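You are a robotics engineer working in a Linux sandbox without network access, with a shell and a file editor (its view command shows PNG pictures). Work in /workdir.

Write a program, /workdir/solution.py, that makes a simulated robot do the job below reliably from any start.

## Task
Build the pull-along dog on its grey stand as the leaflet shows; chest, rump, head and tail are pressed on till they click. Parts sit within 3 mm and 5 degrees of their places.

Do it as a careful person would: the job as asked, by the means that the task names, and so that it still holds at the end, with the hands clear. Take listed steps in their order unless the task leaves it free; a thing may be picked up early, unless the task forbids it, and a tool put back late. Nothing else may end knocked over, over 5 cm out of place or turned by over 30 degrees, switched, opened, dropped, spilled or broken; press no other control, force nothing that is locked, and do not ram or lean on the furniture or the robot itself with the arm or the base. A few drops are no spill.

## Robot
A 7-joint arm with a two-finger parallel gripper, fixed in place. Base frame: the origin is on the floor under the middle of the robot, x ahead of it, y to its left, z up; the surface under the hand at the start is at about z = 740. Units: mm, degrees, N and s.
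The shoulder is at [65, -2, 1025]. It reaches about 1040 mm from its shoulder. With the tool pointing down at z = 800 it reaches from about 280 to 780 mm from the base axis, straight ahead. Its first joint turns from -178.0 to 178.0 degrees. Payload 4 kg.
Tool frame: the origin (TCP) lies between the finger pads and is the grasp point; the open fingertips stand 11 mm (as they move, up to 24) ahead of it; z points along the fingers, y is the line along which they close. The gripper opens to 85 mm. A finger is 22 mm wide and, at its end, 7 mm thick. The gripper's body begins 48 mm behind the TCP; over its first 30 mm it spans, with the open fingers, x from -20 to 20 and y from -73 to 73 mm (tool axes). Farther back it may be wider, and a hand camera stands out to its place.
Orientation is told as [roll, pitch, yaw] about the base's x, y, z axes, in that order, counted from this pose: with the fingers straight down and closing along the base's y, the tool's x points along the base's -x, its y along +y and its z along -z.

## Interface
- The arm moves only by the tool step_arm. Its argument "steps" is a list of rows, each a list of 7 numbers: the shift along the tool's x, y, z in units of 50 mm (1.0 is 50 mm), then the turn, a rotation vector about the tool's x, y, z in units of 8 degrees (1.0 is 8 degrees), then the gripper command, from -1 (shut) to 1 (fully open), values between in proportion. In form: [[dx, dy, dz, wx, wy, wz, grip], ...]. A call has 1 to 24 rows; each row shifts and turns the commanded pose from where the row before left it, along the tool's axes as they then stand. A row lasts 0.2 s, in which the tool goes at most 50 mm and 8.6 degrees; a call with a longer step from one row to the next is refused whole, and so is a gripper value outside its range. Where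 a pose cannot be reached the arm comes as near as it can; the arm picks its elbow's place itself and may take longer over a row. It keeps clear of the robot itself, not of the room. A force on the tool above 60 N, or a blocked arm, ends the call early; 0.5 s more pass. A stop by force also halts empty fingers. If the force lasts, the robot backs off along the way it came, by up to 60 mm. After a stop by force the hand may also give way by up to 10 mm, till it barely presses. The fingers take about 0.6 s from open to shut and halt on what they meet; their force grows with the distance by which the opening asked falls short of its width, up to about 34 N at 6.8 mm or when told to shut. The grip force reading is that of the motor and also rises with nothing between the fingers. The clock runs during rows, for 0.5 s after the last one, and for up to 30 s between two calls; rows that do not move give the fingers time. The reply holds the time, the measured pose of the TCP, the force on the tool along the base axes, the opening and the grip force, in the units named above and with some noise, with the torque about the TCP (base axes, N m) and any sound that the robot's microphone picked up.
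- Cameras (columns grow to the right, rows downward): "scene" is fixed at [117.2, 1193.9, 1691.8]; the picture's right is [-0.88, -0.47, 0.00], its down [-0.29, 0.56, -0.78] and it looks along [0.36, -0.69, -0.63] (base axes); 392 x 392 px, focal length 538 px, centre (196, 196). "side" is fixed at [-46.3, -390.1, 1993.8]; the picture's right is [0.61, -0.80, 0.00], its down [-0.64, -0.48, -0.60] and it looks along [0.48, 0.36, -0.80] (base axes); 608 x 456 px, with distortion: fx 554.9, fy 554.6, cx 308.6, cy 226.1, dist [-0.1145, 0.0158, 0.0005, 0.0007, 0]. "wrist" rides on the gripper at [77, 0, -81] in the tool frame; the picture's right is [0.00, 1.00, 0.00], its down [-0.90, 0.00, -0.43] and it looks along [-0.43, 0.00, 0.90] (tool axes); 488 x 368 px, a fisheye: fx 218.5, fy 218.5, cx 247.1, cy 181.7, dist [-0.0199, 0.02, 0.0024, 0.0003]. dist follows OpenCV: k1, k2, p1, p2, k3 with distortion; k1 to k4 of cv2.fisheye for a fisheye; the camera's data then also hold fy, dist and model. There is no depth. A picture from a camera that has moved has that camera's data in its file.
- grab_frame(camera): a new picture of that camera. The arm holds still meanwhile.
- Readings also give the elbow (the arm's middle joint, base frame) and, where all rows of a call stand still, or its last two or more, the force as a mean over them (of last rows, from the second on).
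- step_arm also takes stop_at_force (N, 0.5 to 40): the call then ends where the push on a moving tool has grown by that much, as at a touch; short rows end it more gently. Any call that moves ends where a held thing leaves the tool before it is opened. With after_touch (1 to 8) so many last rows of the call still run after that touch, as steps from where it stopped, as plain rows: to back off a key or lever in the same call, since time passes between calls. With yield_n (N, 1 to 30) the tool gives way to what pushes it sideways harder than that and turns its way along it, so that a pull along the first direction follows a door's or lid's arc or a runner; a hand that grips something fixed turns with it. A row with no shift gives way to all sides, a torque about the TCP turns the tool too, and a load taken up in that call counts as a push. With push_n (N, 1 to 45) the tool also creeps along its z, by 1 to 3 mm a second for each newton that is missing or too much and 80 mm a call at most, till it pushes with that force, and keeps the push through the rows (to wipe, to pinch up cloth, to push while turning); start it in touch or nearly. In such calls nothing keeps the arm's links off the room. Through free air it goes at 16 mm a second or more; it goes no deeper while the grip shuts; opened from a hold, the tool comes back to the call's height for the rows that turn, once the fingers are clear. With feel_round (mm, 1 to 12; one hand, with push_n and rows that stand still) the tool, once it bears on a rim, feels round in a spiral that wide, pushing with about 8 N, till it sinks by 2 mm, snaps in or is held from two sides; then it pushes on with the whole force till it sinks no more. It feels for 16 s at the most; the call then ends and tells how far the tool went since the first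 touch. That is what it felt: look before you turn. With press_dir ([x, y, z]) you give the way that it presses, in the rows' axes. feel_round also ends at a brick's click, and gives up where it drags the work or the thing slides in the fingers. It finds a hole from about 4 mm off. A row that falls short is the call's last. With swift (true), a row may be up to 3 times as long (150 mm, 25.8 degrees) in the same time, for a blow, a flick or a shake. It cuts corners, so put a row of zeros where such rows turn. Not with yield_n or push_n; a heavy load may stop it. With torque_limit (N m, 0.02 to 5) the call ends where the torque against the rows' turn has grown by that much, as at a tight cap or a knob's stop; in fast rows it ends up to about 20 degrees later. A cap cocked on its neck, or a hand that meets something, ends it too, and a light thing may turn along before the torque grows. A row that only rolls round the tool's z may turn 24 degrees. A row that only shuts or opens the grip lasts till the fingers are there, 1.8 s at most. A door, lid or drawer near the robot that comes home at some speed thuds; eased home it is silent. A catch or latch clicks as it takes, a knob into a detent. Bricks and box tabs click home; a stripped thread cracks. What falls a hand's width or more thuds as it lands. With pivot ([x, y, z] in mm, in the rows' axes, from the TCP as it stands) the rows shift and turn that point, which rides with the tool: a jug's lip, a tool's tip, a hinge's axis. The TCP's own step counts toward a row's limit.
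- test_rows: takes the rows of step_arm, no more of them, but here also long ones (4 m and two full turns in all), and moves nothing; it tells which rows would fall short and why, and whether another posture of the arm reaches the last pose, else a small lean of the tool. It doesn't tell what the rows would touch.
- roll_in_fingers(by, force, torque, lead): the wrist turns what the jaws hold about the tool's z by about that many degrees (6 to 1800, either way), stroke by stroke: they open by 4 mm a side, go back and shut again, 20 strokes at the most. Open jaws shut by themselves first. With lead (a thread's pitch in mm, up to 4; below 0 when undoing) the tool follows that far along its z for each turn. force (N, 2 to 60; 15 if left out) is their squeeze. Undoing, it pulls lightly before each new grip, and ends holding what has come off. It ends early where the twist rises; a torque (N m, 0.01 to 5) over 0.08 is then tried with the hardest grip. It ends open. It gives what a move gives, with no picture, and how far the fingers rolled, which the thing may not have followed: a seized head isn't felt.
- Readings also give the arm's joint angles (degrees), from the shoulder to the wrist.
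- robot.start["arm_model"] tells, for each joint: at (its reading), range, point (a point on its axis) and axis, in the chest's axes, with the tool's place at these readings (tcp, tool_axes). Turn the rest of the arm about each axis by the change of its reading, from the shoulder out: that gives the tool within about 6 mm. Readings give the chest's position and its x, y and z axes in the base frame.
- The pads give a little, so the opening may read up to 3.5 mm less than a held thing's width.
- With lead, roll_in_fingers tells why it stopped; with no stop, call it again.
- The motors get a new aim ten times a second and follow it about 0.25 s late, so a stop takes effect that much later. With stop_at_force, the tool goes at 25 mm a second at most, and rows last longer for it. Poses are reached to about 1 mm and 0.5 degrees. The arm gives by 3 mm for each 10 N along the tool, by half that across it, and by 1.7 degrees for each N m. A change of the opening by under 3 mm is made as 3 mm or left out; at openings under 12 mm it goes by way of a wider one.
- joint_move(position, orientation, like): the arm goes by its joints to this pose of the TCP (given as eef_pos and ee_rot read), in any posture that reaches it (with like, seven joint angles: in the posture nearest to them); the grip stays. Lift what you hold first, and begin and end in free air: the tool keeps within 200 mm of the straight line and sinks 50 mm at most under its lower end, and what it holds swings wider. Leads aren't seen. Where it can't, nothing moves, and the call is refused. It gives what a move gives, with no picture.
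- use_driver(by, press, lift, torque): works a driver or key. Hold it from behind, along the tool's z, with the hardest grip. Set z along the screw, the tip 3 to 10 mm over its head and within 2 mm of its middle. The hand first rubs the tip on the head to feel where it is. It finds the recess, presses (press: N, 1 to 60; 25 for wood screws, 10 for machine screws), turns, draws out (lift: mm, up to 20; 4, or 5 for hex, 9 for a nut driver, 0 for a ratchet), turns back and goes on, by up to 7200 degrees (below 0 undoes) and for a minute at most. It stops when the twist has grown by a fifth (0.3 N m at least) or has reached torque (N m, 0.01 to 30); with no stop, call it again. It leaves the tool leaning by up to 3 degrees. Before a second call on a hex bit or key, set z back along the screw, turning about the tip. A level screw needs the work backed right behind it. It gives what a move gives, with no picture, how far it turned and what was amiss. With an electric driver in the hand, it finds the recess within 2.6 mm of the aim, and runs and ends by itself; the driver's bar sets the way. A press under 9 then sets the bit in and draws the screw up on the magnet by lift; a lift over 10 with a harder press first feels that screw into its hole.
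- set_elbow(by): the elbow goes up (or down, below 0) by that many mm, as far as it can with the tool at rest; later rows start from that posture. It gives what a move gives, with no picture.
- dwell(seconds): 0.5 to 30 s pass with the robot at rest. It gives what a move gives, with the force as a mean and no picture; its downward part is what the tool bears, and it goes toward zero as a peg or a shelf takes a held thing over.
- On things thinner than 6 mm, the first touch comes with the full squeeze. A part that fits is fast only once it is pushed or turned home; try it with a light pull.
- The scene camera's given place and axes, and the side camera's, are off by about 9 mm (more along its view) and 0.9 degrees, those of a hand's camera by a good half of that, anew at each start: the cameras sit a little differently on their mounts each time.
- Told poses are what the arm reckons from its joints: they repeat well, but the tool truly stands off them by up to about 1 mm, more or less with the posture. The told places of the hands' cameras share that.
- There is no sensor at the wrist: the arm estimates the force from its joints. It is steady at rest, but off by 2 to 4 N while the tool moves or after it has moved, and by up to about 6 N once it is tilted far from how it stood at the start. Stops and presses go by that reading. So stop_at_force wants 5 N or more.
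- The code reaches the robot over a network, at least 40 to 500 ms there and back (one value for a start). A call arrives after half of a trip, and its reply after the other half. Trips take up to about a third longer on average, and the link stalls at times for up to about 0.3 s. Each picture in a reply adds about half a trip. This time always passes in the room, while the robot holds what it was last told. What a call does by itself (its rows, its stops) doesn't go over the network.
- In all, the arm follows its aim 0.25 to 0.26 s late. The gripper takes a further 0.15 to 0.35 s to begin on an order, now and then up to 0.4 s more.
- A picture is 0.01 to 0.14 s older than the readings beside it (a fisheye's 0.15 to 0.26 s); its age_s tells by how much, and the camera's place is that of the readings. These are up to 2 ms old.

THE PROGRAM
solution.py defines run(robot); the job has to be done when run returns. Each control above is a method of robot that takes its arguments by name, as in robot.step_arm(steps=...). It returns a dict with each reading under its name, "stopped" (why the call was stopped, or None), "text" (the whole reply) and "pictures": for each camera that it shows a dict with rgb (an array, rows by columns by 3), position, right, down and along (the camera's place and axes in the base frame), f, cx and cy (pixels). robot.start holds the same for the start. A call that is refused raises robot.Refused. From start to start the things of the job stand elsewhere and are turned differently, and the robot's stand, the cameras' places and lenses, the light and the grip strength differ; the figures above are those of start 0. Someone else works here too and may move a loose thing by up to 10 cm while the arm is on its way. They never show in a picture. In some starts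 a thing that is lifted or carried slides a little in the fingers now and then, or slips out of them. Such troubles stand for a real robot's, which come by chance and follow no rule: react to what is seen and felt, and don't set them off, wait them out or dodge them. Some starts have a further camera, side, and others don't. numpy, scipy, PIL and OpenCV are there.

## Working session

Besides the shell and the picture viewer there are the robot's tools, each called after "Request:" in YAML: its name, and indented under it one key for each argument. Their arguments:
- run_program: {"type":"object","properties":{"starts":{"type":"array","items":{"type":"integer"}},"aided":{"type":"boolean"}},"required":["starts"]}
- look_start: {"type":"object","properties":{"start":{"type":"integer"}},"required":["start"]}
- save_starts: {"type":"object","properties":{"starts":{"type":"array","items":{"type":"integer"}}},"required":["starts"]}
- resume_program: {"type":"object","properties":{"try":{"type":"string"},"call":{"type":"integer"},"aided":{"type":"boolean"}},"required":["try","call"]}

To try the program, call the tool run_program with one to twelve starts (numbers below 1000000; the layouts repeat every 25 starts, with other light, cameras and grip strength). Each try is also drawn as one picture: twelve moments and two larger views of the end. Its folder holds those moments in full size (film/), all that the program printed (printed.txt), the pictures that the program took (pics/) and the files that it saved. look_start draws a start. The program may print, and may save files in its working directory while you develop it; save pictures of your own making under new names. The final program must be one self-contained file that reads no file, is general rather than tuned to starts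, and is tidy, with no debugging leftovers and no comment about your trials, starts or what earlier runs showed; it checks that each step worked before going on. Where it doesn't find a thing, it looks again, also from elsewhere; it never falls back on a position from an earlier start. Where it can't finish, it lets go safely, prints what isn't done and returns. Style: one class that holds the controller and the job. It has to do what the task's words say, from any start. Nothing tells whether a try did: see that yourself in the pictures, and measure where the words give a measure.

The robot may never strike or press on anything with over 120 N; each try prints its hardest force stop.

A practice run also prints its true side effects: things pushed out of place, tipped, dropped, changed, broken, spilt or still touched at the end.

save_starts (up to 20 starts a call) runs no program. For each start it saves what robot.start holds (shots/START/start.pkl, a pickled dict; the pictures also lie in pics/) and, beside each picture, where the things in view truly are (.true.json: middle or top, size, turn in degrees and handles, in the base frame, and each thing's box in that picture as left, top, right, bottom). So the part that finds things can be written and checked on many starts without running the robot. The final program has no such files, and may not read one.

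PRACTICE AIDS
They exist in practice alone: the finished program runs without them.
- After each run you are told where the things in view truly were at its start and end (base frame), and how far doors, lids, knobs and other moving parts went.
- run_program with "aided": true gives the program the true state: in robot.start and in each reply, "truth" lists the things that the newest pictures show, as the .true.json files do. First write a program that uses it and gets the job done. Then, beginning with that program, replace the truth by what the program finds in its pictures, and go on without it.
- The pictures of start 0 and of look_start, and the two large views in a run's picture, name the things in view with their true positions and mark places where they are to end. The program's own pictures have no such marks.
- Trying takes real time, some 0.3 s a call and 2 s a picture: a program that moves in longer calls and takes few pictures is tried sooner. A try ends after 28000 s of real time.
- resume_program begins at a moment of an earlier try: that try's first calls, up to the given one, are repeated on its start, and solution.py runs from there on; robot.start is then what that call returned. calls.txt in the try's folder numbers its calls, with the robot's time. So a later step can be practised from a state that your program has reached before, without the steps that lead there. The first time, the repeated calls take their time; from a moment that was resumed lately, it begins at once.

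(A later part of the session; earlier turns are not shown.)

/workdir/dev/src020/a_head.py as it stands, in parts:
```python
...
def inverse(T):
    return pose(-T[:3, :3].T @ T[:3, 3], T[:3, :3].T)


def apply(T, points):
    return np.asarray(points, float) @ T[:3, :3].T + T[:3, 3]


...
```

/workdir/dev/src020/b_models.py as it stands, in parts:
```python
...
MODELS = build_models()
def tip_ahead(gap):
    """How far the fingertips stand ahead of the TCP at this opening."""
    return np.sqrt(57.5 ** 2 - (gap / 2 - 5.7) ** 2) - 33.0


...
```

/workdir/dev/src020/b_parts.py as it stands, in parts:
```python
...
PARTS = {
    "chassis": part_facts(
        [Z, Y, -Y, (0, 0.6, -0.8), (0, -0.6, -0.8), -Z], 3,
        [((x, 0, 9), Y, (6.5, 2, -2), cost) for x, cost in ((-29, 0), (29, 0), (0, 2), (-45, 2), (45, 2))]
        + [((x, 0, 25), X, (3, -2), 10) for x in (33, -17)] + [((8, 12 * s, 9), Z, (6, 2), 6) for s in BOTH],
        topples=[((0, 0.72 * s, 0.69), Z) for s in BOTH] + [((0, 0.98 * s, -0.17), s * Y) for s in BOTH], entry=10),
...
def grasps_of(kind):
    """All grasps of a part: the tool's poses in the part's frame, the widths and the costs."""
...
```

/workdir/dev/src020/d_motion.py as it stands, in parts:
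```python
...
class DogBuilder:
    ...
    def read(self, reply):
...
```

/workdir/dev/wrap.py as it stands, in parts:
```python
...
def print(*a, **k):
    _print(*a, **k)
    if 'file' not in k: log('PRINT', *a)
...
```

```bash
cd /workdir && grep -A200 "DROPPED tail" runs/021_start129/log.txt | grep -v -E "shot" | uniq -f3 | cut -c1-220 | head -70
```

```text
[1002 1930s] DROPPED tail [-2.4 -1.5  0. ]
[1002 1930s] PRINT Setback: test drop of the tail
[1002 1930s] recover
[1019 1960s]    seat [-0.4 -0.7  0.6] [-0.1  1.6 -2.4] 0.82
[1019 1960s]    seat [1.  0.6 1.2] [-0.7 -0.3 -0. ] 0.85
[1019 1960s] explore
[1019 1960s] survey 600 90
[1042 1992s]   review gone new tail@[595.8  29.9 747.9] e=0.62 missing []
[1042 1992s]   plan tail@[595.8  29.9 747.9] e=0.62 NONE 
[1042 1992s] inspect tail@[595.8  29.9 747.9] e=0.62
[1057 2023s]   reidentify [v v v] tail@[589.7  30.6 748. ] e=0.32 -> tail@[589.7  30.6 748. ] e=0.32 7.8s
[1057 2023s]   plan tail@[589.7  30.6 748. ] e=0.32 NONE 
[1057 2023s] PRINT Setback: there is no grasp for the tail
[1057 2023s] recover
[1076 2063s]    seat [-0.4 -0.6  0.4] [-0.2  1.5 -2.3] 0.85
[1076 2063s]    seat [1.  0.7 1. ] [-0.5 -0.4 -0. ] 0.85
[1076 2063s]   plan tail@[589.7  30.6 748. ] e=0.32 NONE 
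[1076 2063s] inspect tail@[589.7  30.6 748. ] e=0.32
[1092 2092s]   reidentify [v v v] tail@[588.9  32.2 748. ] e=0.32 -> tail@[604.7  69.4 840.5] e=0.66 11.6s
[1092 2092s]   plan tail@[604.7  69.4 840.5] e=0.66 w18 tip[ 0 -2 36] tilt 56>30 final=True 
[1099 2116s]   reidentify [v v v v] tail@[604.8  69.6 840.7] e=0.69 -> tail@[604.8  69.6 840.7] e=0.69 0.8s
[1099 2116s] take tail@[604.8  69.6 840.7] e=0.69 T[  0 -14  57] 17.80
[1103 2124s]     step_arm3 {} p=[605.1, 34.6, 857.5] F=[-0.9, -0.1, -0.4] gap=18.0 gf=27.8 
[1106 2127s]    held [0.4 0.1 0.3] [ 0.1 -0.8 -0.6] 0.71 ERR [1.2 0.6 0.6] tilt 87
[1106 2127s] insert 9 T[0 0 0]
[1110 2135s]    held [-0.2  0.3  0.7] [-0.3 -0.6 -0. ] 0.7 ERR [ 0.8 -0.1  0.2] tilt 2
[1113 2138s]    held [ 0.5 -0.1 -1.1] [ 0.1  2.  -0. ] 0.67 ERR [ 1.2 -0.1 -0.1] tilt 2
[1116 2141s]    held [-0.8  0.1  1. ] [-0.  -1.7  0. ] 0.69 ERR [ 0.9  0.7 -0.1] tilt 1
[1119 2143s]    held [ 0.3 -0.5 -0.6] [0.4 1.  0.1] 0.72 ERR [ 1.2  0.4 -0.6] tilt 2
[1120 2147s]     step_arm14 {'stop_at_force': 7} p=[600.1, 44.8, 900.9] F=[-2.0, -1.2, 3.4] gap=18.0 gf=28.3 stopped in row 12: TOUCH
[1120 2147s]    proud [-0.3  0.1 11.9]
[1121 2164s]     step_arm5 {'push_n': 10, 'press_dir': [0.5, -0.01, 0.87], 'feel_round': 4} p=[603.8, 45.8, 894.7] F=[-0.5, -0.9, 8.5] gap=17.6 gf=27.7 the tool went since the first touch: [3.5, 1.1, -6.0]
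[1123 2165s]    held [-5.  -2.8 -0.3] [ 3.4 -1.1 -1.5] 0.59 ERR [-1.   0.4  4.9] tilt 5
[1123 2165s]    proud [ 0.7 -3.1  8.5]
[1124 2168s]     step_arm3 {} p=[603.6, 46.2, 894.8] F=[-1.4, 0.1, 2.2] gap=26.0 gf=0.0 heard: thud
[1128 2172s]    seat [-0.1 -0.   0.1] [0.  0.1 0. ] 0.01
[1146 2207s]    seat [-0.1  0.1  0.2] [ 0.2 -0.1 -0. ] 0.01
[1146 2207s] inspect tail@[600.4  30.3 852.8] e=0.64
[1162 2233s]   reidentify [v v v] tail@[597.7  31.4 852.8] e=0.64 -> None 11.6s
[1162 2233s] PRINT Setback: the tail does not sit right
[1162 2233s] recover
[1181 2275s]    seat [-0.6 -0.1  0.6] [-0.4  1.9 -2.2] 0.85
[1181 2275s]    seat [1.  1.2 1.1] [-0.1 -1.1  0.1] 0.83
[1181 2275s] explore
[1181 2275s] survey 600 90
[1204 2309s]   review gone new tail@[ 754.3 -108.2  747.8] e=0.86 missing []
[1204 2309s]   plan tail@[ 754.3 -108.2  747.8] e=0.86 w18 tip[-1  0 36] tilt 42>45 final=True 
[1211 2326s]   reidentify [v] tail@[ 755.2 -106.8  747.8] e=0.89 -> tail@[ 755.2 -106.8  747.8] e=0.89 0.3s
[1211 2326s] inspect tail@[ 755.2 -106.8  747.8] e=0.89
[1213 2330s]     step_arm6 {} p=[733.6, -173.5, 953.3] F=[-0.3, -0.3, 0.5] gap=84.8 gf=0.1 out of reach, approached as far as the arm can: row 5 (row 5: joint 4 at its end (1 is at the shoulder); short by 23.0 mm and 0.0
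[1226 2354s]   reidentify [v v v] tail@[ 754.9 -107.7  747.5] e=0.86 -> tail@[ 754.9 -107.7  747.5] e=0.86 3.8s
[1226 2354s]   plan tail@[ 754.9 -107.7  747.5] e=0.86 w18 tip[-4  0 45] tilt 12>12 final=False 
[1231 2365s]   reidentify [v v v v] tail@[ 754.9 -107.6  747.5] e=0.86 -> tail@[ 754.9 -107.6  747.5] e=0.86 0.8s
[1231 2365s] take tail@[ 754.9 -107.6  747.5] e=0.86 T[20  0 52] 17.80
[1235 2373s]     step_arm3 {} p=[746.9, -136.2, 767.6] F=[-1.2, -1.1, 1.9] gap=17.6 gf=27.4 
[1238 2376s]    held [-0.5  0.3 -0.3] [-0.1 -0.4 -0.5] 0.79 ERR [-1.   0.6  0. ] tilt 87
[1238 2376s] put_down T[ 477 -273  747] T[ 477 -273  747]
[1243 2385s]    held [-0.4  0.1 -0.1] [-0.  0. -0.] 0.83 ERR [-1.3  0.6  0.2] tilt 87
[1247 2393s]   plan tail@[ 466.4 -291.5  747.9] e=0.83 w18 tip[ 2  0 36] tilt 57>30 final=True 
[1254 2408s]   reidentify [v] tail@[ 465.4 -290.4  747.9] e=0.88 -> tail@[ 465.4 -290.4  747.9] e=0.88 0.2s
[1254 2408s] inspect tail@[ 465.4 -290.4  747.9] e=0.88
[1269 2435s]   reidentify [v v v] tail@[ 464.7 -290.9  747.7] e=0.83 -> tail@[ 464.7 -290.9  747.7] e=0.83 4.4s
[1269 2435s]   plan tail@[ 464.7 -290.9  747.7] e=0.83 w18 tip[ 2  0 36] tilt 57>30 final=True 
[1278 2463s]   reidentify [v v v v] tail@[ 464.8 -290.9  747.8] e=0.79 -> tail@[ 464.8 -290.9  747.8] e=0.79 0.8s
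[1278 2463s] take tail@[ 464.8 -290.9  747.8] e=0.79 T[14  0 57] 17.80
[1282 2470s]     step_arm3 {} p=[446.9, -322.3, 763.4] F=[-1.5, 0.0, 0.8] gap=17.6 gf=27.2 
[1285 2473s]    held [-0.7  2.9  1.6] [-2.7 -3.6  0.5] 0.79 ERR [1.3 0.4 0.8] tilt 84
[1285 2473s] insert 9 T[0 0 0]
[1290 2483s]    held [-0.3  0.  -0.5] [-0.1  0.7 -0. ] 0.75 ERR [ 1.1  0.2 -0.3] tilt 1
[1293 2486s]    held [ 0.1 -0.3  0.1] [ 0.2  0.2 -0.1] 0.78 ERR [ 0.9  0.5 -0.1] tilt 1
```

```bash
cd /workdir && cat > /tmp/t.py <<'EOF'
exec(open('/workdir/dev/off.py').read())
for kind in PARTS:
    g,w,c=grasps_of(kind);pts=np.vstack([np.r_[s.corners, s.edges[:, 0]] for s in MODELS[kind]]);bad=Counter()
    for T,ww in zip(g,w):
        x,y,z=apply(inverse(T),pts).T;z=z-tip_ahead(ww)
        p=y[(np.abs(x)<9)&(z<-.5)&(z>-35)]
        d=ww-(np.ptp(p) if len(p)>1 else 0)
        if d>4: bad[round(ww),round(ww-d)]+=1
    print(kind,len(g),sum(bad.values()),dict(bad))
EOF
python /tmp/t.py; cat dev/tchain.py
```

```text
chassis 552 8 {(18, 0): 8}
wheels 744 48 {(39, 33): 48}
chest 602 34 {(40, 0): 18, (58, 0): 8, (56, 38): 4, (56, 51): 4}
rump 560 12 {(65, 10): 4, (69, 10): 4, (65, 56): 2, (66, 58): 2}
collar 1728 0 {}
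head 416 0 {}
ear 3448 16 {(22, 17): 8, (26, 17): 4, (22, 18): 2, (21, 16): 2}
tail 1728 0 {}
src=open('/workdir/dev/tplan.py').read().split("    out=f'{n}'")[0]+"    return v\n"
exec(src)
def job(a):
    num,iu=a;kind=STEPS[num][0];up=PARTS[kind].rests[iu];out=f'{kind} {up.round(1)}'
    for spot,yaw in (((440,-186),-53),((720,330),20),((700,-380),110)):
        v=one(109);v.find('stand').built=True
        for k in range(num):
            p=v.choose(STEPS[k][0]);p.pose=v.goal_of(k);p.built=True
        part=v.choose(kind);v.items=[i for i in v.items if i.built or i is part or i.kind=='leaflet']
        part.pose=resting(part.model,up,spot,yaw);out+=' |'
        for k in range(6):
            st=v.plan(part,list(v.goal_of(num)@PARTS[kind].alike))
            if st is None: out+=' NONE';break
            g,w,tg,fin=st.grasp,st.width,st.target,st.last;tl=lambda P:round(angle((P@g)[:3,2],-Z))
            out+=f' {w:.0f}:{tl(part.pose)}>{tl(tg)}'+('' if fin else 'xyz'[np.argmax(abs(tg[2,:3]))]+'-+'[int(tg[2,np.argmax(abs(tg[2,:3]))]>0)]);part.pose=tg if fin else st.rest
            if fin: break
    return out
import multiprocessing as mp
nums=[int(a) for a in sys.argv[1:]] or (0,1,3,4,5,6,8,9)
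with mp.Pool(2) as p:
    for o in p.imap(job,[(n,i) for n in nums for i in range(len(PARTS[STEPS[n][0]].rests))]): print(o,flush=True)
```

```bash
cd /workdir; ls; cat build.sh; wc -l src/*.py
```

```text
build.sh
dev
pics
runs
shots
solution.py
src
start0
#!/bin/bash
cd /workdir; cat src/[a-h]_*.py > solution.py
[ "$1" = final ] || { cat dev/wrap.py >> solution.py; echo "$1" >> solution.py; }
python -c "import ast;ast.parse(open('/workdir/solution.py').read())"
   84 src/a_head.py
  201 src/b_models.py
  181 src/b_parts.py
   61 src/c_camera.py
  170 src/d_motion.py
  167 src/e_vision.py
  251 src/f_find.py
  128 src/g_plan.py
  303 src/h_job.py
 1546 total
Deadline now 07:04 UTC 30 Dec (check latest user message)
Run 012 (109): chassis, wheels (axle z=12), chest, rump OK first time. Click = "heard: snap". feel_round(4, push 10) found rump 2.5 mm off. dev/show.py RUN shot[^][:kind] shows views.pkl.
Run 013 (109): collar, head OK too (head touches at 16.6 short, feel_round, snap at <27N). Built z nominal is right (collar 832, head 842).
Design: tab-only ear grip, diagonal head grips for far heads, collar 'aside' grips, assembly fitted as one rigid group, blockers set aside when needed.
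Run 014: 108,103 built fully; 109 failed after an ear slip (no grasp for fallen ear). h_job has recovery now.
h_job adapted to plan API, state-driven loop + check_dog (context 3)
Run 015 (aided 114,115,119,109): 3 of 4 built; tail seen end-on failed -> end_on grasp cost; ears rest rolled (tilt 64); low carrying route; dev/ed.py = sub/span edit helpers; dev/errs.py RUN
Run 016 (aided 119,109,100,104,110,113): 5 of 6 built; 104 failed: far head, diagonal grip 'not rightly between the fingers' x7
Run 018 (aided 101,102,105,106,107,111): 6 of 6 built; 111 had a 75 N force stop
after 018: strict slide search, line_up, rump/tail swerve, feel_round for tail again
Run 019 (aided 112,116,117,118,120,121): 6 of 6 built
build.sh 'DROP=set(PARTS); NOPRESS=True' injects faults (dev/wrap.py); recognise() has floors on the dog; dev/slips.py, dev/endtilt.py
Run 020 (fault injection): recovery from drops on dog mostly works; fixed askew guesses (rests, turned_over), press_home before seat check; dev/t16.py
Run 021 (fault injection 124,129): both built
```

```bash
cd /workdir; cat src/a_head.py src/b_models.py src/b_parts.py
```

```text
"""Builds the pull-along dog on its stand.

Every part has a model made of convex solids. The wrist camera finds the parts by matching these
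models to its pictures, a planner chooses grasps (and regrasps on the table, where a part lies the
wrong way or far out), and each part is measured again in the fingers before it is put in place.
Units are mm, degrees and N; a pose is a 4 x 4 matrix, in the base frame unless told otherwise.
"""
import itertools
from collections import Counter
from functools import lru_cache
from types import SimpleNamespace

import cv2
import numpy as np
from scipy.ndimage import maximum_filter1d
from scipy.spatial import ConvexHull, cKDTree
from scipy.spatial.transform import Rotation

TABLE_Z = 740.0
X, Y, Z = np.eye(3)
DOWN = np.diag([-1.0, 1.0, -1.0])  # the tool's axes at roll = pitch = yaw = 0


# ---------------------------------------------------------------- poses

def pose(place=(0, 0, 0), turn=(0, 0, 0)):
    """The pose at a place, turned by a rotation vector in degrees or by a matrix."""
    T = np.eye(4)
    turn = np.asarray(turn, float)
    T[:3, :3] = turn if turn.ndim == 2 else Rotation.from_rotvec(turn, degrees=True).as_matrix()
    T[:3, 3] = place
    return T


def inverse(T):
    return pose(-T[:3, :3].T @ T[:3, 3], T[:3, :3].T)


def apply(T, points):
    return np.asarray(points, float) @ T[:3, :3].T + T[:3, 3]


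def shifted(T, by):
    return pose(by) @ T


def turn_of(R):
    """The rotation vector of a matrix or pose, in degrees."""
    return Rotation.from_matrix(R[:3, :3]).as_rotvec(degrees=True)


def unit(v):
    v = np.asarray(v, float)
    return v / (np.linalg.norm(v, axis=-1, keepdims=True) + 1e-12)


def angle(a, b):
    return np.degrees(np.arccos(np.clip(np.sum(unit(a) * unit(b), axis=-1), -1, 1)))


def heading(degrees):
    return np.array([np.cos(np.radians(degrees)), np.sin(np.radians(degrees)), 0.0])


def bearing(v):
    return float(np.degrees(np.arctan2(v[1], v[0])))


def swing(a, b):
    """The least turn that takes direction a to direction b, as a pose."""
    axis = np.cross(unit(a), unit(b))
    if np.linalg.norm(axis) < 1e-6:
        axis = np.cross(a, Y if abs(unit(a)[1]) < 0.9 else X)
    return pose(turn=unit(axis) * angle(a, b))


def between(a, b, share):
    return shifted(a, share * (b - a)[:3, 3]) @ pose(turn=share * turn_of(inverse(a) @ b))


def upright_tool(place, yaw):
    return pose(place, yaw * Z) @ pose(turn=DOWN)


# ---------------------------------------------------------------- models

TABLE, ORANGE, RED, BLUE, WOOD, BROWN, GREY, BLACK, PAPER, SHADE = range(10)
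BOTH = (-1, 1)


def box(x, y, z):
    return np.array(list(itertools.product(x, y, z)), float)


def lathe(profile, axis=2, centre=(0, 0, 0), sides=24):
    """The points of a round body from (position along the axis, radius) pairs."""
    a = np.arange(sides) * 2 * np.pi / sides
    rings = [np.c_[r * np.cos(a), r * np.sin(a), np.full(sides, h)] for h, r in profile]
    return np.roll(np.vstack(rings), axis + 1, axis=1) + centre


def solid(colour, points, facing=None):
    """A convex solid with samples along its edges. With `facing` it is a flat mark on a face."""
    hull = ConvexHull(points)
    samples = []
    for i, (corners, neighbours) in enumerate(zip(hull.simplices, hull.neighbors)):
        for k, j in enumerate(neighbours):
            n1, n2 = hull.equations[i, :3], hull.equations[j, :3]
            a, b = points[np.delete(corners, k)]
            length = np.linalg.norm(b - a)
            if j > i and n1 @ n2 < 0.9999 and length > 0.5:
                count = int(np.ceil(length / (2.5 if length < 250 else 8)))
                samples += [np.r_[a + (b - a) * (s + 0.5) / count, (b - a) / length, n1, n2]
                            for s in range(count)]
    corners, edges = points[hull.vertices], np.array(samples).reshape(-1, 4, 3)
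    middle = (corners.min(0) + corners.max(0)) / 2
    probes = np.r_[corners, edges[:, 0]]
    probes = probes[np.unique((probes / 5).round(), axis=0, return_index=True)[1]]
    return SimpleNamespace(colour=colour, corners=corners, facing=facing, middle=middle, edges=edges,
                           probes=probes, radius=np.linalg.norm(corners - middle, axis=1).max(),
                           planes=np.unique(hull.equations.round(4), axis=0))


def spot(centre, facing, radius, colour=SHADE):
    """A round hole or painted spot."""
    axis = int(np.argmax(np.abs(facing)))
    return solid(colour, lathe([(-0.1, radius), (0.1, radius)], axis, centre, 12), facing)


def body_block(end, radius):
    """The block of chest or rump, with one upper edge rounded."""
    a = np.radians(np.linspace(0, 90, 7))
    side = np.r_[[(-47, 0), (-47, 44), (47, 0)],
                 np.c_[47 - radius + radius * np.cos(a), 44 - radius + radius * np.sin(a)]]
    return np.array([(end * x, y, z) for x, z in side for y in (-20, 20)])


def build_models():
    """Each thing in its own frame: x toward the dog's nose and z up, as built."""
    ball = lathe([(5 * np.sin(a), max(5 * np.cos(a), 0.01)) for a in np.radians(range(-90, 91, 30))], sides=12)
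    skull = (box((-18, 18), (-15, 15), (5, 37))[:, None] + ball).reshape(-1, 3)
    flap = [(8.8, 7.5), (13.15, -25.2), (7.7, -32.5), (2.5, -36)]
    return {
        "stand": [solid(GREY, box((-60, 60), (-45, 45), (0, 4))),
                  solid(GREY, box((-97, 97), (-17.7, 17.7), (4, 30)))]
        + [solid(GREY, np.r_[box((96.5 * s, 100 * s), (-14, 14), (4, 30)),
                             box((100 * s, 102 * s), (-14, 14), (38, 38))]) for s in BOTH]
        + [solid(GREY, box((-14, 14), (21 * s, 25 * s), (4, 41))) for s in BOTH],
        "block": [solid(WOOD, box((-75, 75), (-20, 20), (0, 50)))],
        "leaflet": [solid(PAPER, np.array([(x, 210.0 * s, z) for x, z in ((0, 0), (146, 265), (190, 0)) for s in BOTH]))],
        "chassis": [solid(WOOD, box((-95, 95), (-20, 20), (0, 18))),
                    solid(RED, lathe([(95, 2.85), (105, 2.85)], 0, (0, 0, 13), 12)),
                    solid(RED, lathe([(104.3, 3), (106.3, 5.3), (111.4, 5.3), (113.4, 3)], 0, (0, 0, 13), 12))]
        + [solid(WOOD, lathe([(18, 4), (30, 4)], 2, (x, 0, 0), 12)) for x in (83, 33, -17, -83)]
        + [solid(SHADE, box((60 * s - 4.5, 60 * s + 4.5), (-19.5, 19.5), (17.9, 18.1)), Z) for s in BOTH],
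        "wheels": [solid(WOOD, lathe([(-24, 4), (24, 4)], 1, sides=12))]
        + [solid(RED, lathe([(24 * s, 21), (25 * s, 22), (33 * s, 22), (34 * s, 21)], 1)) for s in BOTH]
        + [solid(WOOD, lathe([(34 * s, 8), (35 * s, 7)], 1, sides=12), s * Y) for s in BOTH],
        "chest": [solid(ORANGE, body_block(1, 11)), solid(WOOD, box((13.2, 27), (-6.9, 6.9), (44, 70)))]
        + [spot((x, 0, 0), -Z, 4.3) for x in (35, -15)],
        "rump": [solid(ORANGE, body_block(-1, 20)), spot((-18, 0, 44), Z, 4.25)]
        + [spot((x, 0, 0), -Z, 4.3) for x in (31, -35)]
        + [spot((7.5 + x * s, 20 * s, z), s * Y, r) for s in BOTH for x, z, r in ((8.3, 21, 13.5), (-16.7, 29, 6.7))],
        "collar": [solid(BLUE, lathe([(0, 18), (1, 19), (9, 19), (10, 18)]))]
        + [spot((0, 0, 5 + 5 * s), s * Z, 10.8) for s in BOTH],
        "head": [solid(ORANGE, skull),
                 solid(ORANGE, lathe([(21, 14.5), (53, 10), (56, 7)], 0, (0, 0, 17), 16)),
                 solid(BLACK, lathe([(56, 4), (59, 6), (64, 3)], 0, (0, 0, 18.5), 12)),
                 solid(SHADE, box((-7.3, 7.3), (-7.3, 7.3), (-0.1, 0.1)), -Z)]
        + [spot((-4, 10.5 * s, 42), Z, 3.2) for s in BOTH]
        + [spot((13.5, 20 * s, 29.5), s * Y, 2.5) for s in BOTH],
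        "ear": [solid(BROWN, box((-8.7, 8.7), (-5.5, 10.7), (0, 7.5))),
                solid(BROWN, np.array([(s * x, y, z) for x, z in flap for s in BOTH for y in (10.7, 15.9)])),
                solid(WOOD, lathe([(-12, 2.9), (0, 2.9)], sides=12))],
        "tail": [solid(WOOD, lathe([(-12, 4), (0, 4)], sides=12)),
                 solid(BROWN, lathe([(0, 7), (5.5, 7), (6.5, 4.5)], sides=16)),
                 solid(BROWN, lathe([(5.5, 4.7), (39, 3.2)], sides=12)),
                 solid(BROWN, lathe([(39, 5.5), (42.4, 8.9), (50.6, 8.9), (54, 5.5)], sides=16))],
    }


MODELS = build_models()


def tip_ahead(gap):
    """How far the fingertips stand ahead of the TCP at this opening."""
    return np.sqrt(57.5 ** 2 - (gap / 2 - 5.7) ** 2) - 33.0


@lru_cache(maxsize=None)
def hand_model(gap):
    """The fingers and the palm in the tool frame at this opening; the two pads come first."""
    y, z = gap / 2, tip_ahead(gap)
    pads = [solid(BLACK, np.r_[box((-8.6, 8.6), (s * (y + 0.4), s * (y + 6.9)), (z, z)),
                               box((-10.8, 10.8), (s * (y + 0.4), s * (y + 6.9)), (z - 7, z - 37.7))]) for s in BOTH]
    slabs = [(8, [(y + 7, z - 3), (y + 11, z - 7), (y + 15, z - 36), (y + 7, z - 38)]),
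             (14, [(y + 2, z - 38), (y + 16, z - 35), (y + 31, z - 47), (y + 30, z - 57), (y + 2, z - 50)]),
             (19.5, [(y + 2, z - 41), (y + 12, z - 41), (y + 14, z - 50), (20, -80), (7, -76)]),
             (12, [(y + 19, z - 46), (y + 31, z - 46), (68, -75), (66, -92), (30, -90), (50, -68)])]
    fingers = [solid(BLACK, np.array([(x, s * a, b) for a, b in outline for x in (-half, half)]))
               for half, outline in slabs for s in BOTH]
    palm = solid(BLACK, np.r_[box((-20, 20), (-30, 30), (-55, -55)), box((-37, 37), (-42, 42), (-78, -150))])
    return pads + fingers + [palm]


# What the hand carries behind its fingers: the camera, two housings and the wrist.
WRIST = [solid(BLACK, apply(pose((77, 0, -81), -25.4 * Y), box((-16, 16), (-18, 18), (-28, 3)))),
         solid(BLACK, box((35, 80), (-47, 47), (-135, -178))),
         solid(BLACK, box((-58, -35), (-18, 18), (-98, -140))),
         solid(BLACK, lathe([(-150, 49), (-360, 49)], sides=8))]


def thing(kind, T, model=None):
    """Something in the room. A held thing's pose, like the hand's, is in the tool frame."""
    return SimpleNamespace(name=object(), kind=kind, pose=T, model=model or MODELS[kind],
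                           held=False, built=False, step=None, clicked=False, askew=False, views=[])


def cast(origin, rays, model):
    """Where each ray from the origin first enters the model: (distance, colour)."""
    nearest, colour = np.full(len(rays), np.inf), np.full(len(rays), TABLE)
    for s in model:
        to = s.middle - origin
        near = np.flatnonzero(to @ to - np.maximum(rays @ to, 0) ** 2 < s.radius ** 2)
        if len(near):
            rate = rays[near] @ s.planes[:, :3].T
            at = -(s.planes[:, :3] @ origin + s.planes[:, 3]) / np.where(rate == 0, 1e-12, rate)
            enter = np.where(rate < 0, at, 0).max(1)
            hit = (enter < np.where(rate >= 0, at, np.inf).min(1)) & (enter < nearest[near])
            nearest[near[hit]], colour[near[hit]] = enter[hit], s.colour
    return nearest, colour


def distance_to(model, points, limit=25.0):
    """A lower bound of the least distance of the points from the model, below 0 inside."""
    for s in model:
        if s.facing is None:
            near = points[((points - s.middle) ** 2).sum(1) < (s.radius + limit) ** 2]
            if len(near):
                limit = min(limit, (near @ s.planes[:, :3].T + s.planes[:, 3]).max(1).min())
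    return limit


def probes_of(model):
    return np.vstack([s.probes for s in model if s.facing is None])


def corners_of(model):
    return np.vstack([s.corners for s in model if s.facing is None])


def space_between(a, at_a, b, at_b):
    """About how far two models at these poses are apart, up to 25 mm."""
    b_in_a = inverse(at_a) @ at_b
    space = distance_to(b, apply(inverse(b_in_a), probes_of(a)))
    return distance_to(a, apply(b_in_a, probes_of(b)), space) if 0 < space < 25 else space


def middle_of(item):
    corners = corners_of(item.model)
    return apply(item.pose, (corners.min(0) + corners.max(0)) / 2)


def resting(model, up, place, yaw, height=TABLE_Z):
    """The pose of a model that rests with that axis up, with its middle over the place."""
    T = pose(turn=yaw * Z) @ swing(up, Z)
    corners = corners_of(model)
    middle = apply(T, (corners.min(0) + corners.max(0)) / 2)
    return shifted(T, (place[0] - middle[0], place[1] - middle[1], height - apply(T, corners)[:, 2].min()))


def turned_over(item):
    """Copies of a thing in all the other ways that it can lie squarely in about the same place."""
    copies = [thing(item.kind, item.pose @ pose(turn=R)) for R in Rotation.create_group("O").as_matrix()]
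    for copy in copies:
        copy.pose, copy.askew = shifted(copy.pose, middle_of(item) - middle_of(copy)), True
    return copies


def tipped(model, T, up):
    """The pose in which a model comes to rest from this one, with that axis up."""
    return resting(model, up, middle_of(thing(None, T, model)),
                   bearing((swing(T[:3, :3] @ up, Z) @ T @ inverse(swing(up, Z)))[:3, 0]))


# ---------------------------------------------------------------- parts and steps

def part_facts(rests, steady, grips, topples=(), spins=None, low=False, slender=False, play=(0.4, 0.5),
               pitch=15.0, entry=12.0, swerve=(0, 0, 0), press_at=None):
    """What is known of a kind of part.

    rests: the axes that can point up when it lies about; it may be put down with the first `steady` of them.
    grips: (centre, closing direction, depths of the fingertips beyond the centre, cost).
    topples: (axis that points up when it is let go, axis that points up once it has tipped over).
    spins: the axis that it is round about, and its middle if the two ends are alike.
    low: it lies so low that a tilted hand has to take it with a corner of the pads.
    slender: it cannot be measured in the fingers where the camera sees it end on.
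    play: how far it may sit off the middle between the pads, and how far turned against them.
    pitch: the step between the hand's tilts that are tried for each grip.
    entry: how far it sinks after it first meets its host; swerve: where it is lined up, from just over its place.
    press_at: for a part that clicks, where a fingertip can press it home.
    """
    alike = [np.eye(4)]
    if spins is not None:
        axis, middle = spins
        alike = [pose(turn=a * axis) for a in range(0, 360, 30)]
        if middle is not None:
            alike += [S @ pose(2 * np.asarray(middle, float), 180 * X) for S in alike]
    return SimpleNamespace(rests=unit(rests), placings=unit([(up, up) for up in rests[:steady]] + list(topples)),
                           grips=grips, alike=np.array(alike), asides=(0, -6.5, 6.5) if low else (0,),
                           slender=slender, play=np.array([2.5, play[0], 1, play[1], 3, play[1]]),
                           pitch=pitch, entry=entry, swerve=np.array(swerve), press_at=press_at)


def askance(centres, across, up, depth):
    """Grips that are turned against a part's faces, for where the arm cannot reach it squarely."""
    return [(centre, apply(pose(turn=a * up), across), (depth,), ASKANCE) for centre in centres for a in (-30, 30)]


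ASKANCE = 14
ROUND_Z = [heading(a) for a in range(0, 180, 30)]
PARTS = {
    "chassis": part_facts(
        [Z, Y, -Y, (0, 0.6, -0.8), (0, -0.6, -0.8), -Z], 3,
        [((x, 0, 9), Y, (6.5, 2, -2), cost) for x, cost in ((-29, 0), (29, 0), (0, 2), (-45, 2), (45, 2))]
        + [((x, 0, 25), X, (3, -2), 10) for x in (33, -17)] + [((8, 12 * s, 9), Z, (6, 2), 6) for s in BOTH],
        topples=[((0, 0.72 * s, 0.69), Z) for s in BOTH] + [((0, 0.98 * s, -0.17), s * Y) for s in BOTH], entry=10),
    "wheels": part_facts(
        [Z, Y], 2,
        [((0, 0, 0), Y, (12,), 0)] + [((0, y, 0), d[[0, 2, 1]], (8,), 8 + abs(y) / 5) for y in (0, -29, 29) for d in ROUND_Z],
        spins=(Y, (0, 0, 0)), entry=9),
    "chest": part_facts(
        [Z, Y, -Y, X, -X, (0.4, 0, -0.92), (-0.86, 0, -0.51)], 5,
        [((x, 0, 28), Y, (8, 2), abs(x - 8) / 8) for x in (8, -20)] + [((x, 0, 22), Z, (10, 2), 3) for x in (-10, -28)]
        + [((20, 0, z), d, (7, 2), 2) for z in (57, 62) for d in (X, Y)]
        + askance([(-30, 10 * s, 22) for s in BOTH], Z, Y, 6) + askance([(-15, 0, 30)], Y, Z, 6), press_at=(-10, 0, 44)),
    "rump": part_facts(
        [Z, Y, -Y, -X, -Z, X], 5,
        [((x, 0, z), d, (8, 2), abs(x) / 8 + 3 * d[2]) for x in (0, -22, 22) for z, d in ((28, Y), (22, Z))]
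        + askance([(10, 8 * s, 22) for s in BOTH], Z, Y, 6) + askance([(4, 0, 30)], Y, Z, 6),
        swerve=(-7, 0, 0), press_at=(2, 0, 44)),
    "collar": part_facts(
        [Z, X], 1, [((0, 0, 5), d, (3.5, 1), 0) for d in ROUND_Z], spins=(Z, (0, 0, 5)), low=True, entry=26),
    "head": part_facts(
        [Z, Y, -Y, X, -Z], 5,
        [((0, 0, z), d, (10, 3), 3 * d[2]) for z, d in ((21, Y), (28, Y), (21, Z))]
        + [((0, 0, 34), heading(40 * s), (5, 2), 12) for s in BOTH], entry=16, press_at=(3, 0, 42)),
    "ear": part_facts(
        [(0.3 * s, 0.847, 0.438) for s in BOTH] + [-Y, -Z] + [(0.99 * s, 0, -0.13) for s in BOTH] + [(0, 0.883, 0.469)], 6,
        [((0, 2, 4), X, (3, 1.5), 0), ((0, 8, 3), X, (5, 1.5), 4), ((0, 13, -8), X, (5,), 5), ((0, 13, -25), X, (4, 1), 3),
         ((0, 5, 3), Y, (2.5,), 7), ((0, 5.2, -14.2), unit((0, -0.44, 0.9)), (3.5, 1), 7), ((0, 12, -14.2), Z, (2, 0), 9)],
        topples=[(up, (0.3, 0.847, 0.438)) for up in ((0, 0.26, 0.97), (0, 0.883, 0.469), (0, 0.97, 0.26))],
        low=True, slender=True, play=(1, 5), pitch=7.5, swerve=(0, 5, 0)),
    "tail": part_facts(
        [(1, 0, 0.045)], 1, [((0, 0, 46.5), d, (8, 4), 0) for d in ROUND_Z], topples=[((0.7, 0, 0.7), (1, 0, 0.045))],
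        spins=(Z, None), low=True, slender=True, play=(0.4, 1.5), swerve=(0, 0, 14), press_at=(0, 0, 54)),
}

# The leaflet's steps: the part, what it goes on, and where.
STEPS = [
    ("chassis", "stand", pose((0, 0, 30))),
    ("wheels", "chassis", pose((60, 0, 12))),
    ("wheels", "chassis", pose((-60, 0, 12))),
    ("chest", "chassis", pose((48, 0, 18))),
    ("rump", "chassis", pose((-48, 0, 18))),
    ("collar", "chest", pose((20, 0, 44))),
    ("head", "chest", pose((20, 0, 54))),
    ("ear", "head", pose((-4, 10.5, 42))),
    ("ear", "head", pose((-4, -10.5, 42), 180 * Z)),
    ("tail", "rump", pose((-18, 0, 44))),
]
COUNTS = Counter(["stand", "leaflet", "block"] + [kind for kind, _, _ in STEPS])
MAIN_COLOUR = {kind: max(model, key=lambda s: ConvexHull(s.corners).volume).colour for kind, model in MODELS.items()}
LEAST_PATCH = {GREY: 3000, PAPER: 8000, ORANGE: 500, RED: 120, BLUE: 120, WOOD: 1200, BROWN: 100}  # in square mm
LEAST_AGREED = {kind: 0.35 if colour in (BROWN, RED, BLUE) else 0.6 for kind, colour in MAIN_COLOUR.items()}
ALL_WAYS = np.array([np.sqrt(1 - z * z) * heading(137.5 * i) + z * Z for i, z in enumerate(np.linspace(-0.99, 0.99, 70))])


def same_pose(a, b, shift, turn):
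    """Whether two things are of a kind and lie alike, within a shift and a turn."""
    if a.kind != b.kind or np.linalg.norm(middle_of(a) - middle_of(b)) > shift:
        return False
    alike = PARTS[a.kind].alike if a.kind in PARTS else [np.eye(4), pose(turn=180 * Z)]
    return min(np.linalg.norm(turn_of(inverse(a.pose) @ b.pose @ S)) for S in alike) < turn


@lru_cache(maxsize=None)
def grasps_of(kind):
    """All grasps of a part: the tool's poses in the part's frame, the widths and the costs."""
    model = MODELS[kind]
    points = np.vstack([np.r_[s.corners, s.edges[:, 0]] for s in model])
    tools, widths, costs = [], [], []
    for centre, across, depths, cost in PARTS[kind].grips:
        first = unit(np.cross(across, np.cross(Z, across))) if abs(across[2]) < 0.99 else X
        for a, depth, aside in itertools.product(np.arange(0, 360, PARTS[kind].pitch), depths, PARTS[kind].asides):
            along = apply(pose(turn=a * across), first)
            axes = np.c_[np.cross(across, along), across, along]
            x, y, z = ((points - centre) @ axes - (aside, 0, depth)).T
            pinched = y[(np.abs(x) < 11) & (z < 0) & (z > -37)]
            if len(pinched) < 4:
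                continue
            width, off = np.ptp(pinched), (pinched.max() + pinched.min()) / 2
            if width > 75 or abs(off) > (8 if cost == ASKANCE else 1):
                continue
            tool = pose(centre, axes) @ pose((aside, off, depth - tip_ahead(width)))
            if space_between(hand_model(round(width) + (10 if cost == ASKANCE else 6)) + WRIST, tool, model, np.eye(4)) > 1.5:
                for T in (tool, tool @ pose(turn=180 * Z)):
                    end_on = max(34 - angle(apply(T, CAMERA_PLACE) - centre, Z), 0) * PARTS[kind].slender
                    tools.append(T), widths.append(width)
                    costs.append(cost + end_on + (depths[0] - depth + abs(aside)) / 2)
    return np.array(tools), np.array(widths), np.array(costs)


# ---------------------------------------------------------------- the arm

SHOULDER = np.array([60.0, 0.0, 1024.8])
UPPER_ARM, FOREARM, HAND = 420.8, 314.3, 309.5
CAMERA_PLACE, CAMERA_AXIS = np.array([77.0, 0.0, -81.0]), np.array([-0.43, 0.0, 0.9])


def postures(tools):
    """For each tool pose the easiest joint angles, and the strain in them (inf if out of reach)."""
    def dot(a, b):
        return (a * b).sum(-1)

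    tx, ty, tz, place = np.moveaxis(tools[:, :3], -1, 0)
    wrist = place - HAND * tz - SHOULDER
    span, out = np.linalg.norm(wrist, axis=1), unit(wrist)
    lift = np.arccos(np.clip((UPPER_ARM ** 2 + span ** 2 - FOREARM ** 2) / (2 * UPPER_ARM * span), -1, 1))[:, None]
    side = unit(np.cross(Z, out))
    best, least = np.zeros((len(tools), 7)), np.full(len(tools), np.inf)
    for swivel in np.radians([0, 20, -20, 40, -40]):
        upper = np.cos(lift) * out + np.sin(lift) * (np.cos(swivel) * np.cross(out, side) + np.sin(swivel) * side)
        fore = unit(wrist - UPPER_ARM * upper)
        y2, y4 = unit(np.cross(Z, upper)), unit(np.cross(upper, fore))
        q = np.degrees([np.arctan2(upper[:, 1], upper[:, 0]), np.arccos(np.clip(upper[:, 2], -1, 1)),
                        -np.arctan2(dot(fore, y2), dot(fore, np.cross(y2, upper))), np.radians(angle(upper, fore)),
                        -np.arctan2(dot(tz, y4), dot(tz, np.cross(y4, fore))), np.radians(angle(fore, tz)),
                        np.arctan2(dot(fore, ty), dot(fore, tx))]).T
        over = np.abs(q[:, 4]) > 100
        q[over] = (q[over] * (1, 1, 1, 1, 1, -1, 1) + (0, 0, 0, 0, 180, 0, 180) + 180) % 360 - 180
        j4, j6, j7 = np.abs(q[:, [3, 5, 6]].T)
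        strain = 6 * swivel ** 2 + (np.maximum(j7 - 130, 0) / 14) ** 2 + (np.maximum(j6 - 95, 0) / 8) ** 2
        strain += (np.maximum(25 - j6, 0) / 9) ** 2 + 10 * over + (np.maximum(np.abs(j4 - 80) - 40, 0) / 9) ** 2
        strain[(j4 < 14) | (j4 > 138) | (j6 > 112) | (j7 > 166)] = np.inf
        best[strain < least] = q[strain < least]
        least = np.minimum(strain, least)
    return best, least


def within_reach(tool):
    """The pose, drawn in or out so that the elbow is neither stretched nor folded."""
    wrist = tool[:3, 3] - HAND * tool[:3, 2] - SHOULDER
    out = np.hypot(*wrist[:2])
    limits = np.sqrt(np.maximum(np.array([300.0, 712.0]) ** 2 - wrist[2] ** 2, 0))
    return shifted(tool, unit(wrist * (1, 1, 0)) * (np.clip(out, *limits) - out))


def tool_at(joints):
    """The tool's pose at these joint angles, to about a centimetre."""
    T = pose(SHOULDER)
    for q, axis, length in zip(joints, (Z, Y, -Z, Y, -Z, Y, -Z), (0, UPPER_ARM, 0, FOREARM, 0, HAND, 0)):
        T = T @ pose(turn=q * axis) @ pose(length * Z)
    return T @ pose(turn=180 * Z)
```

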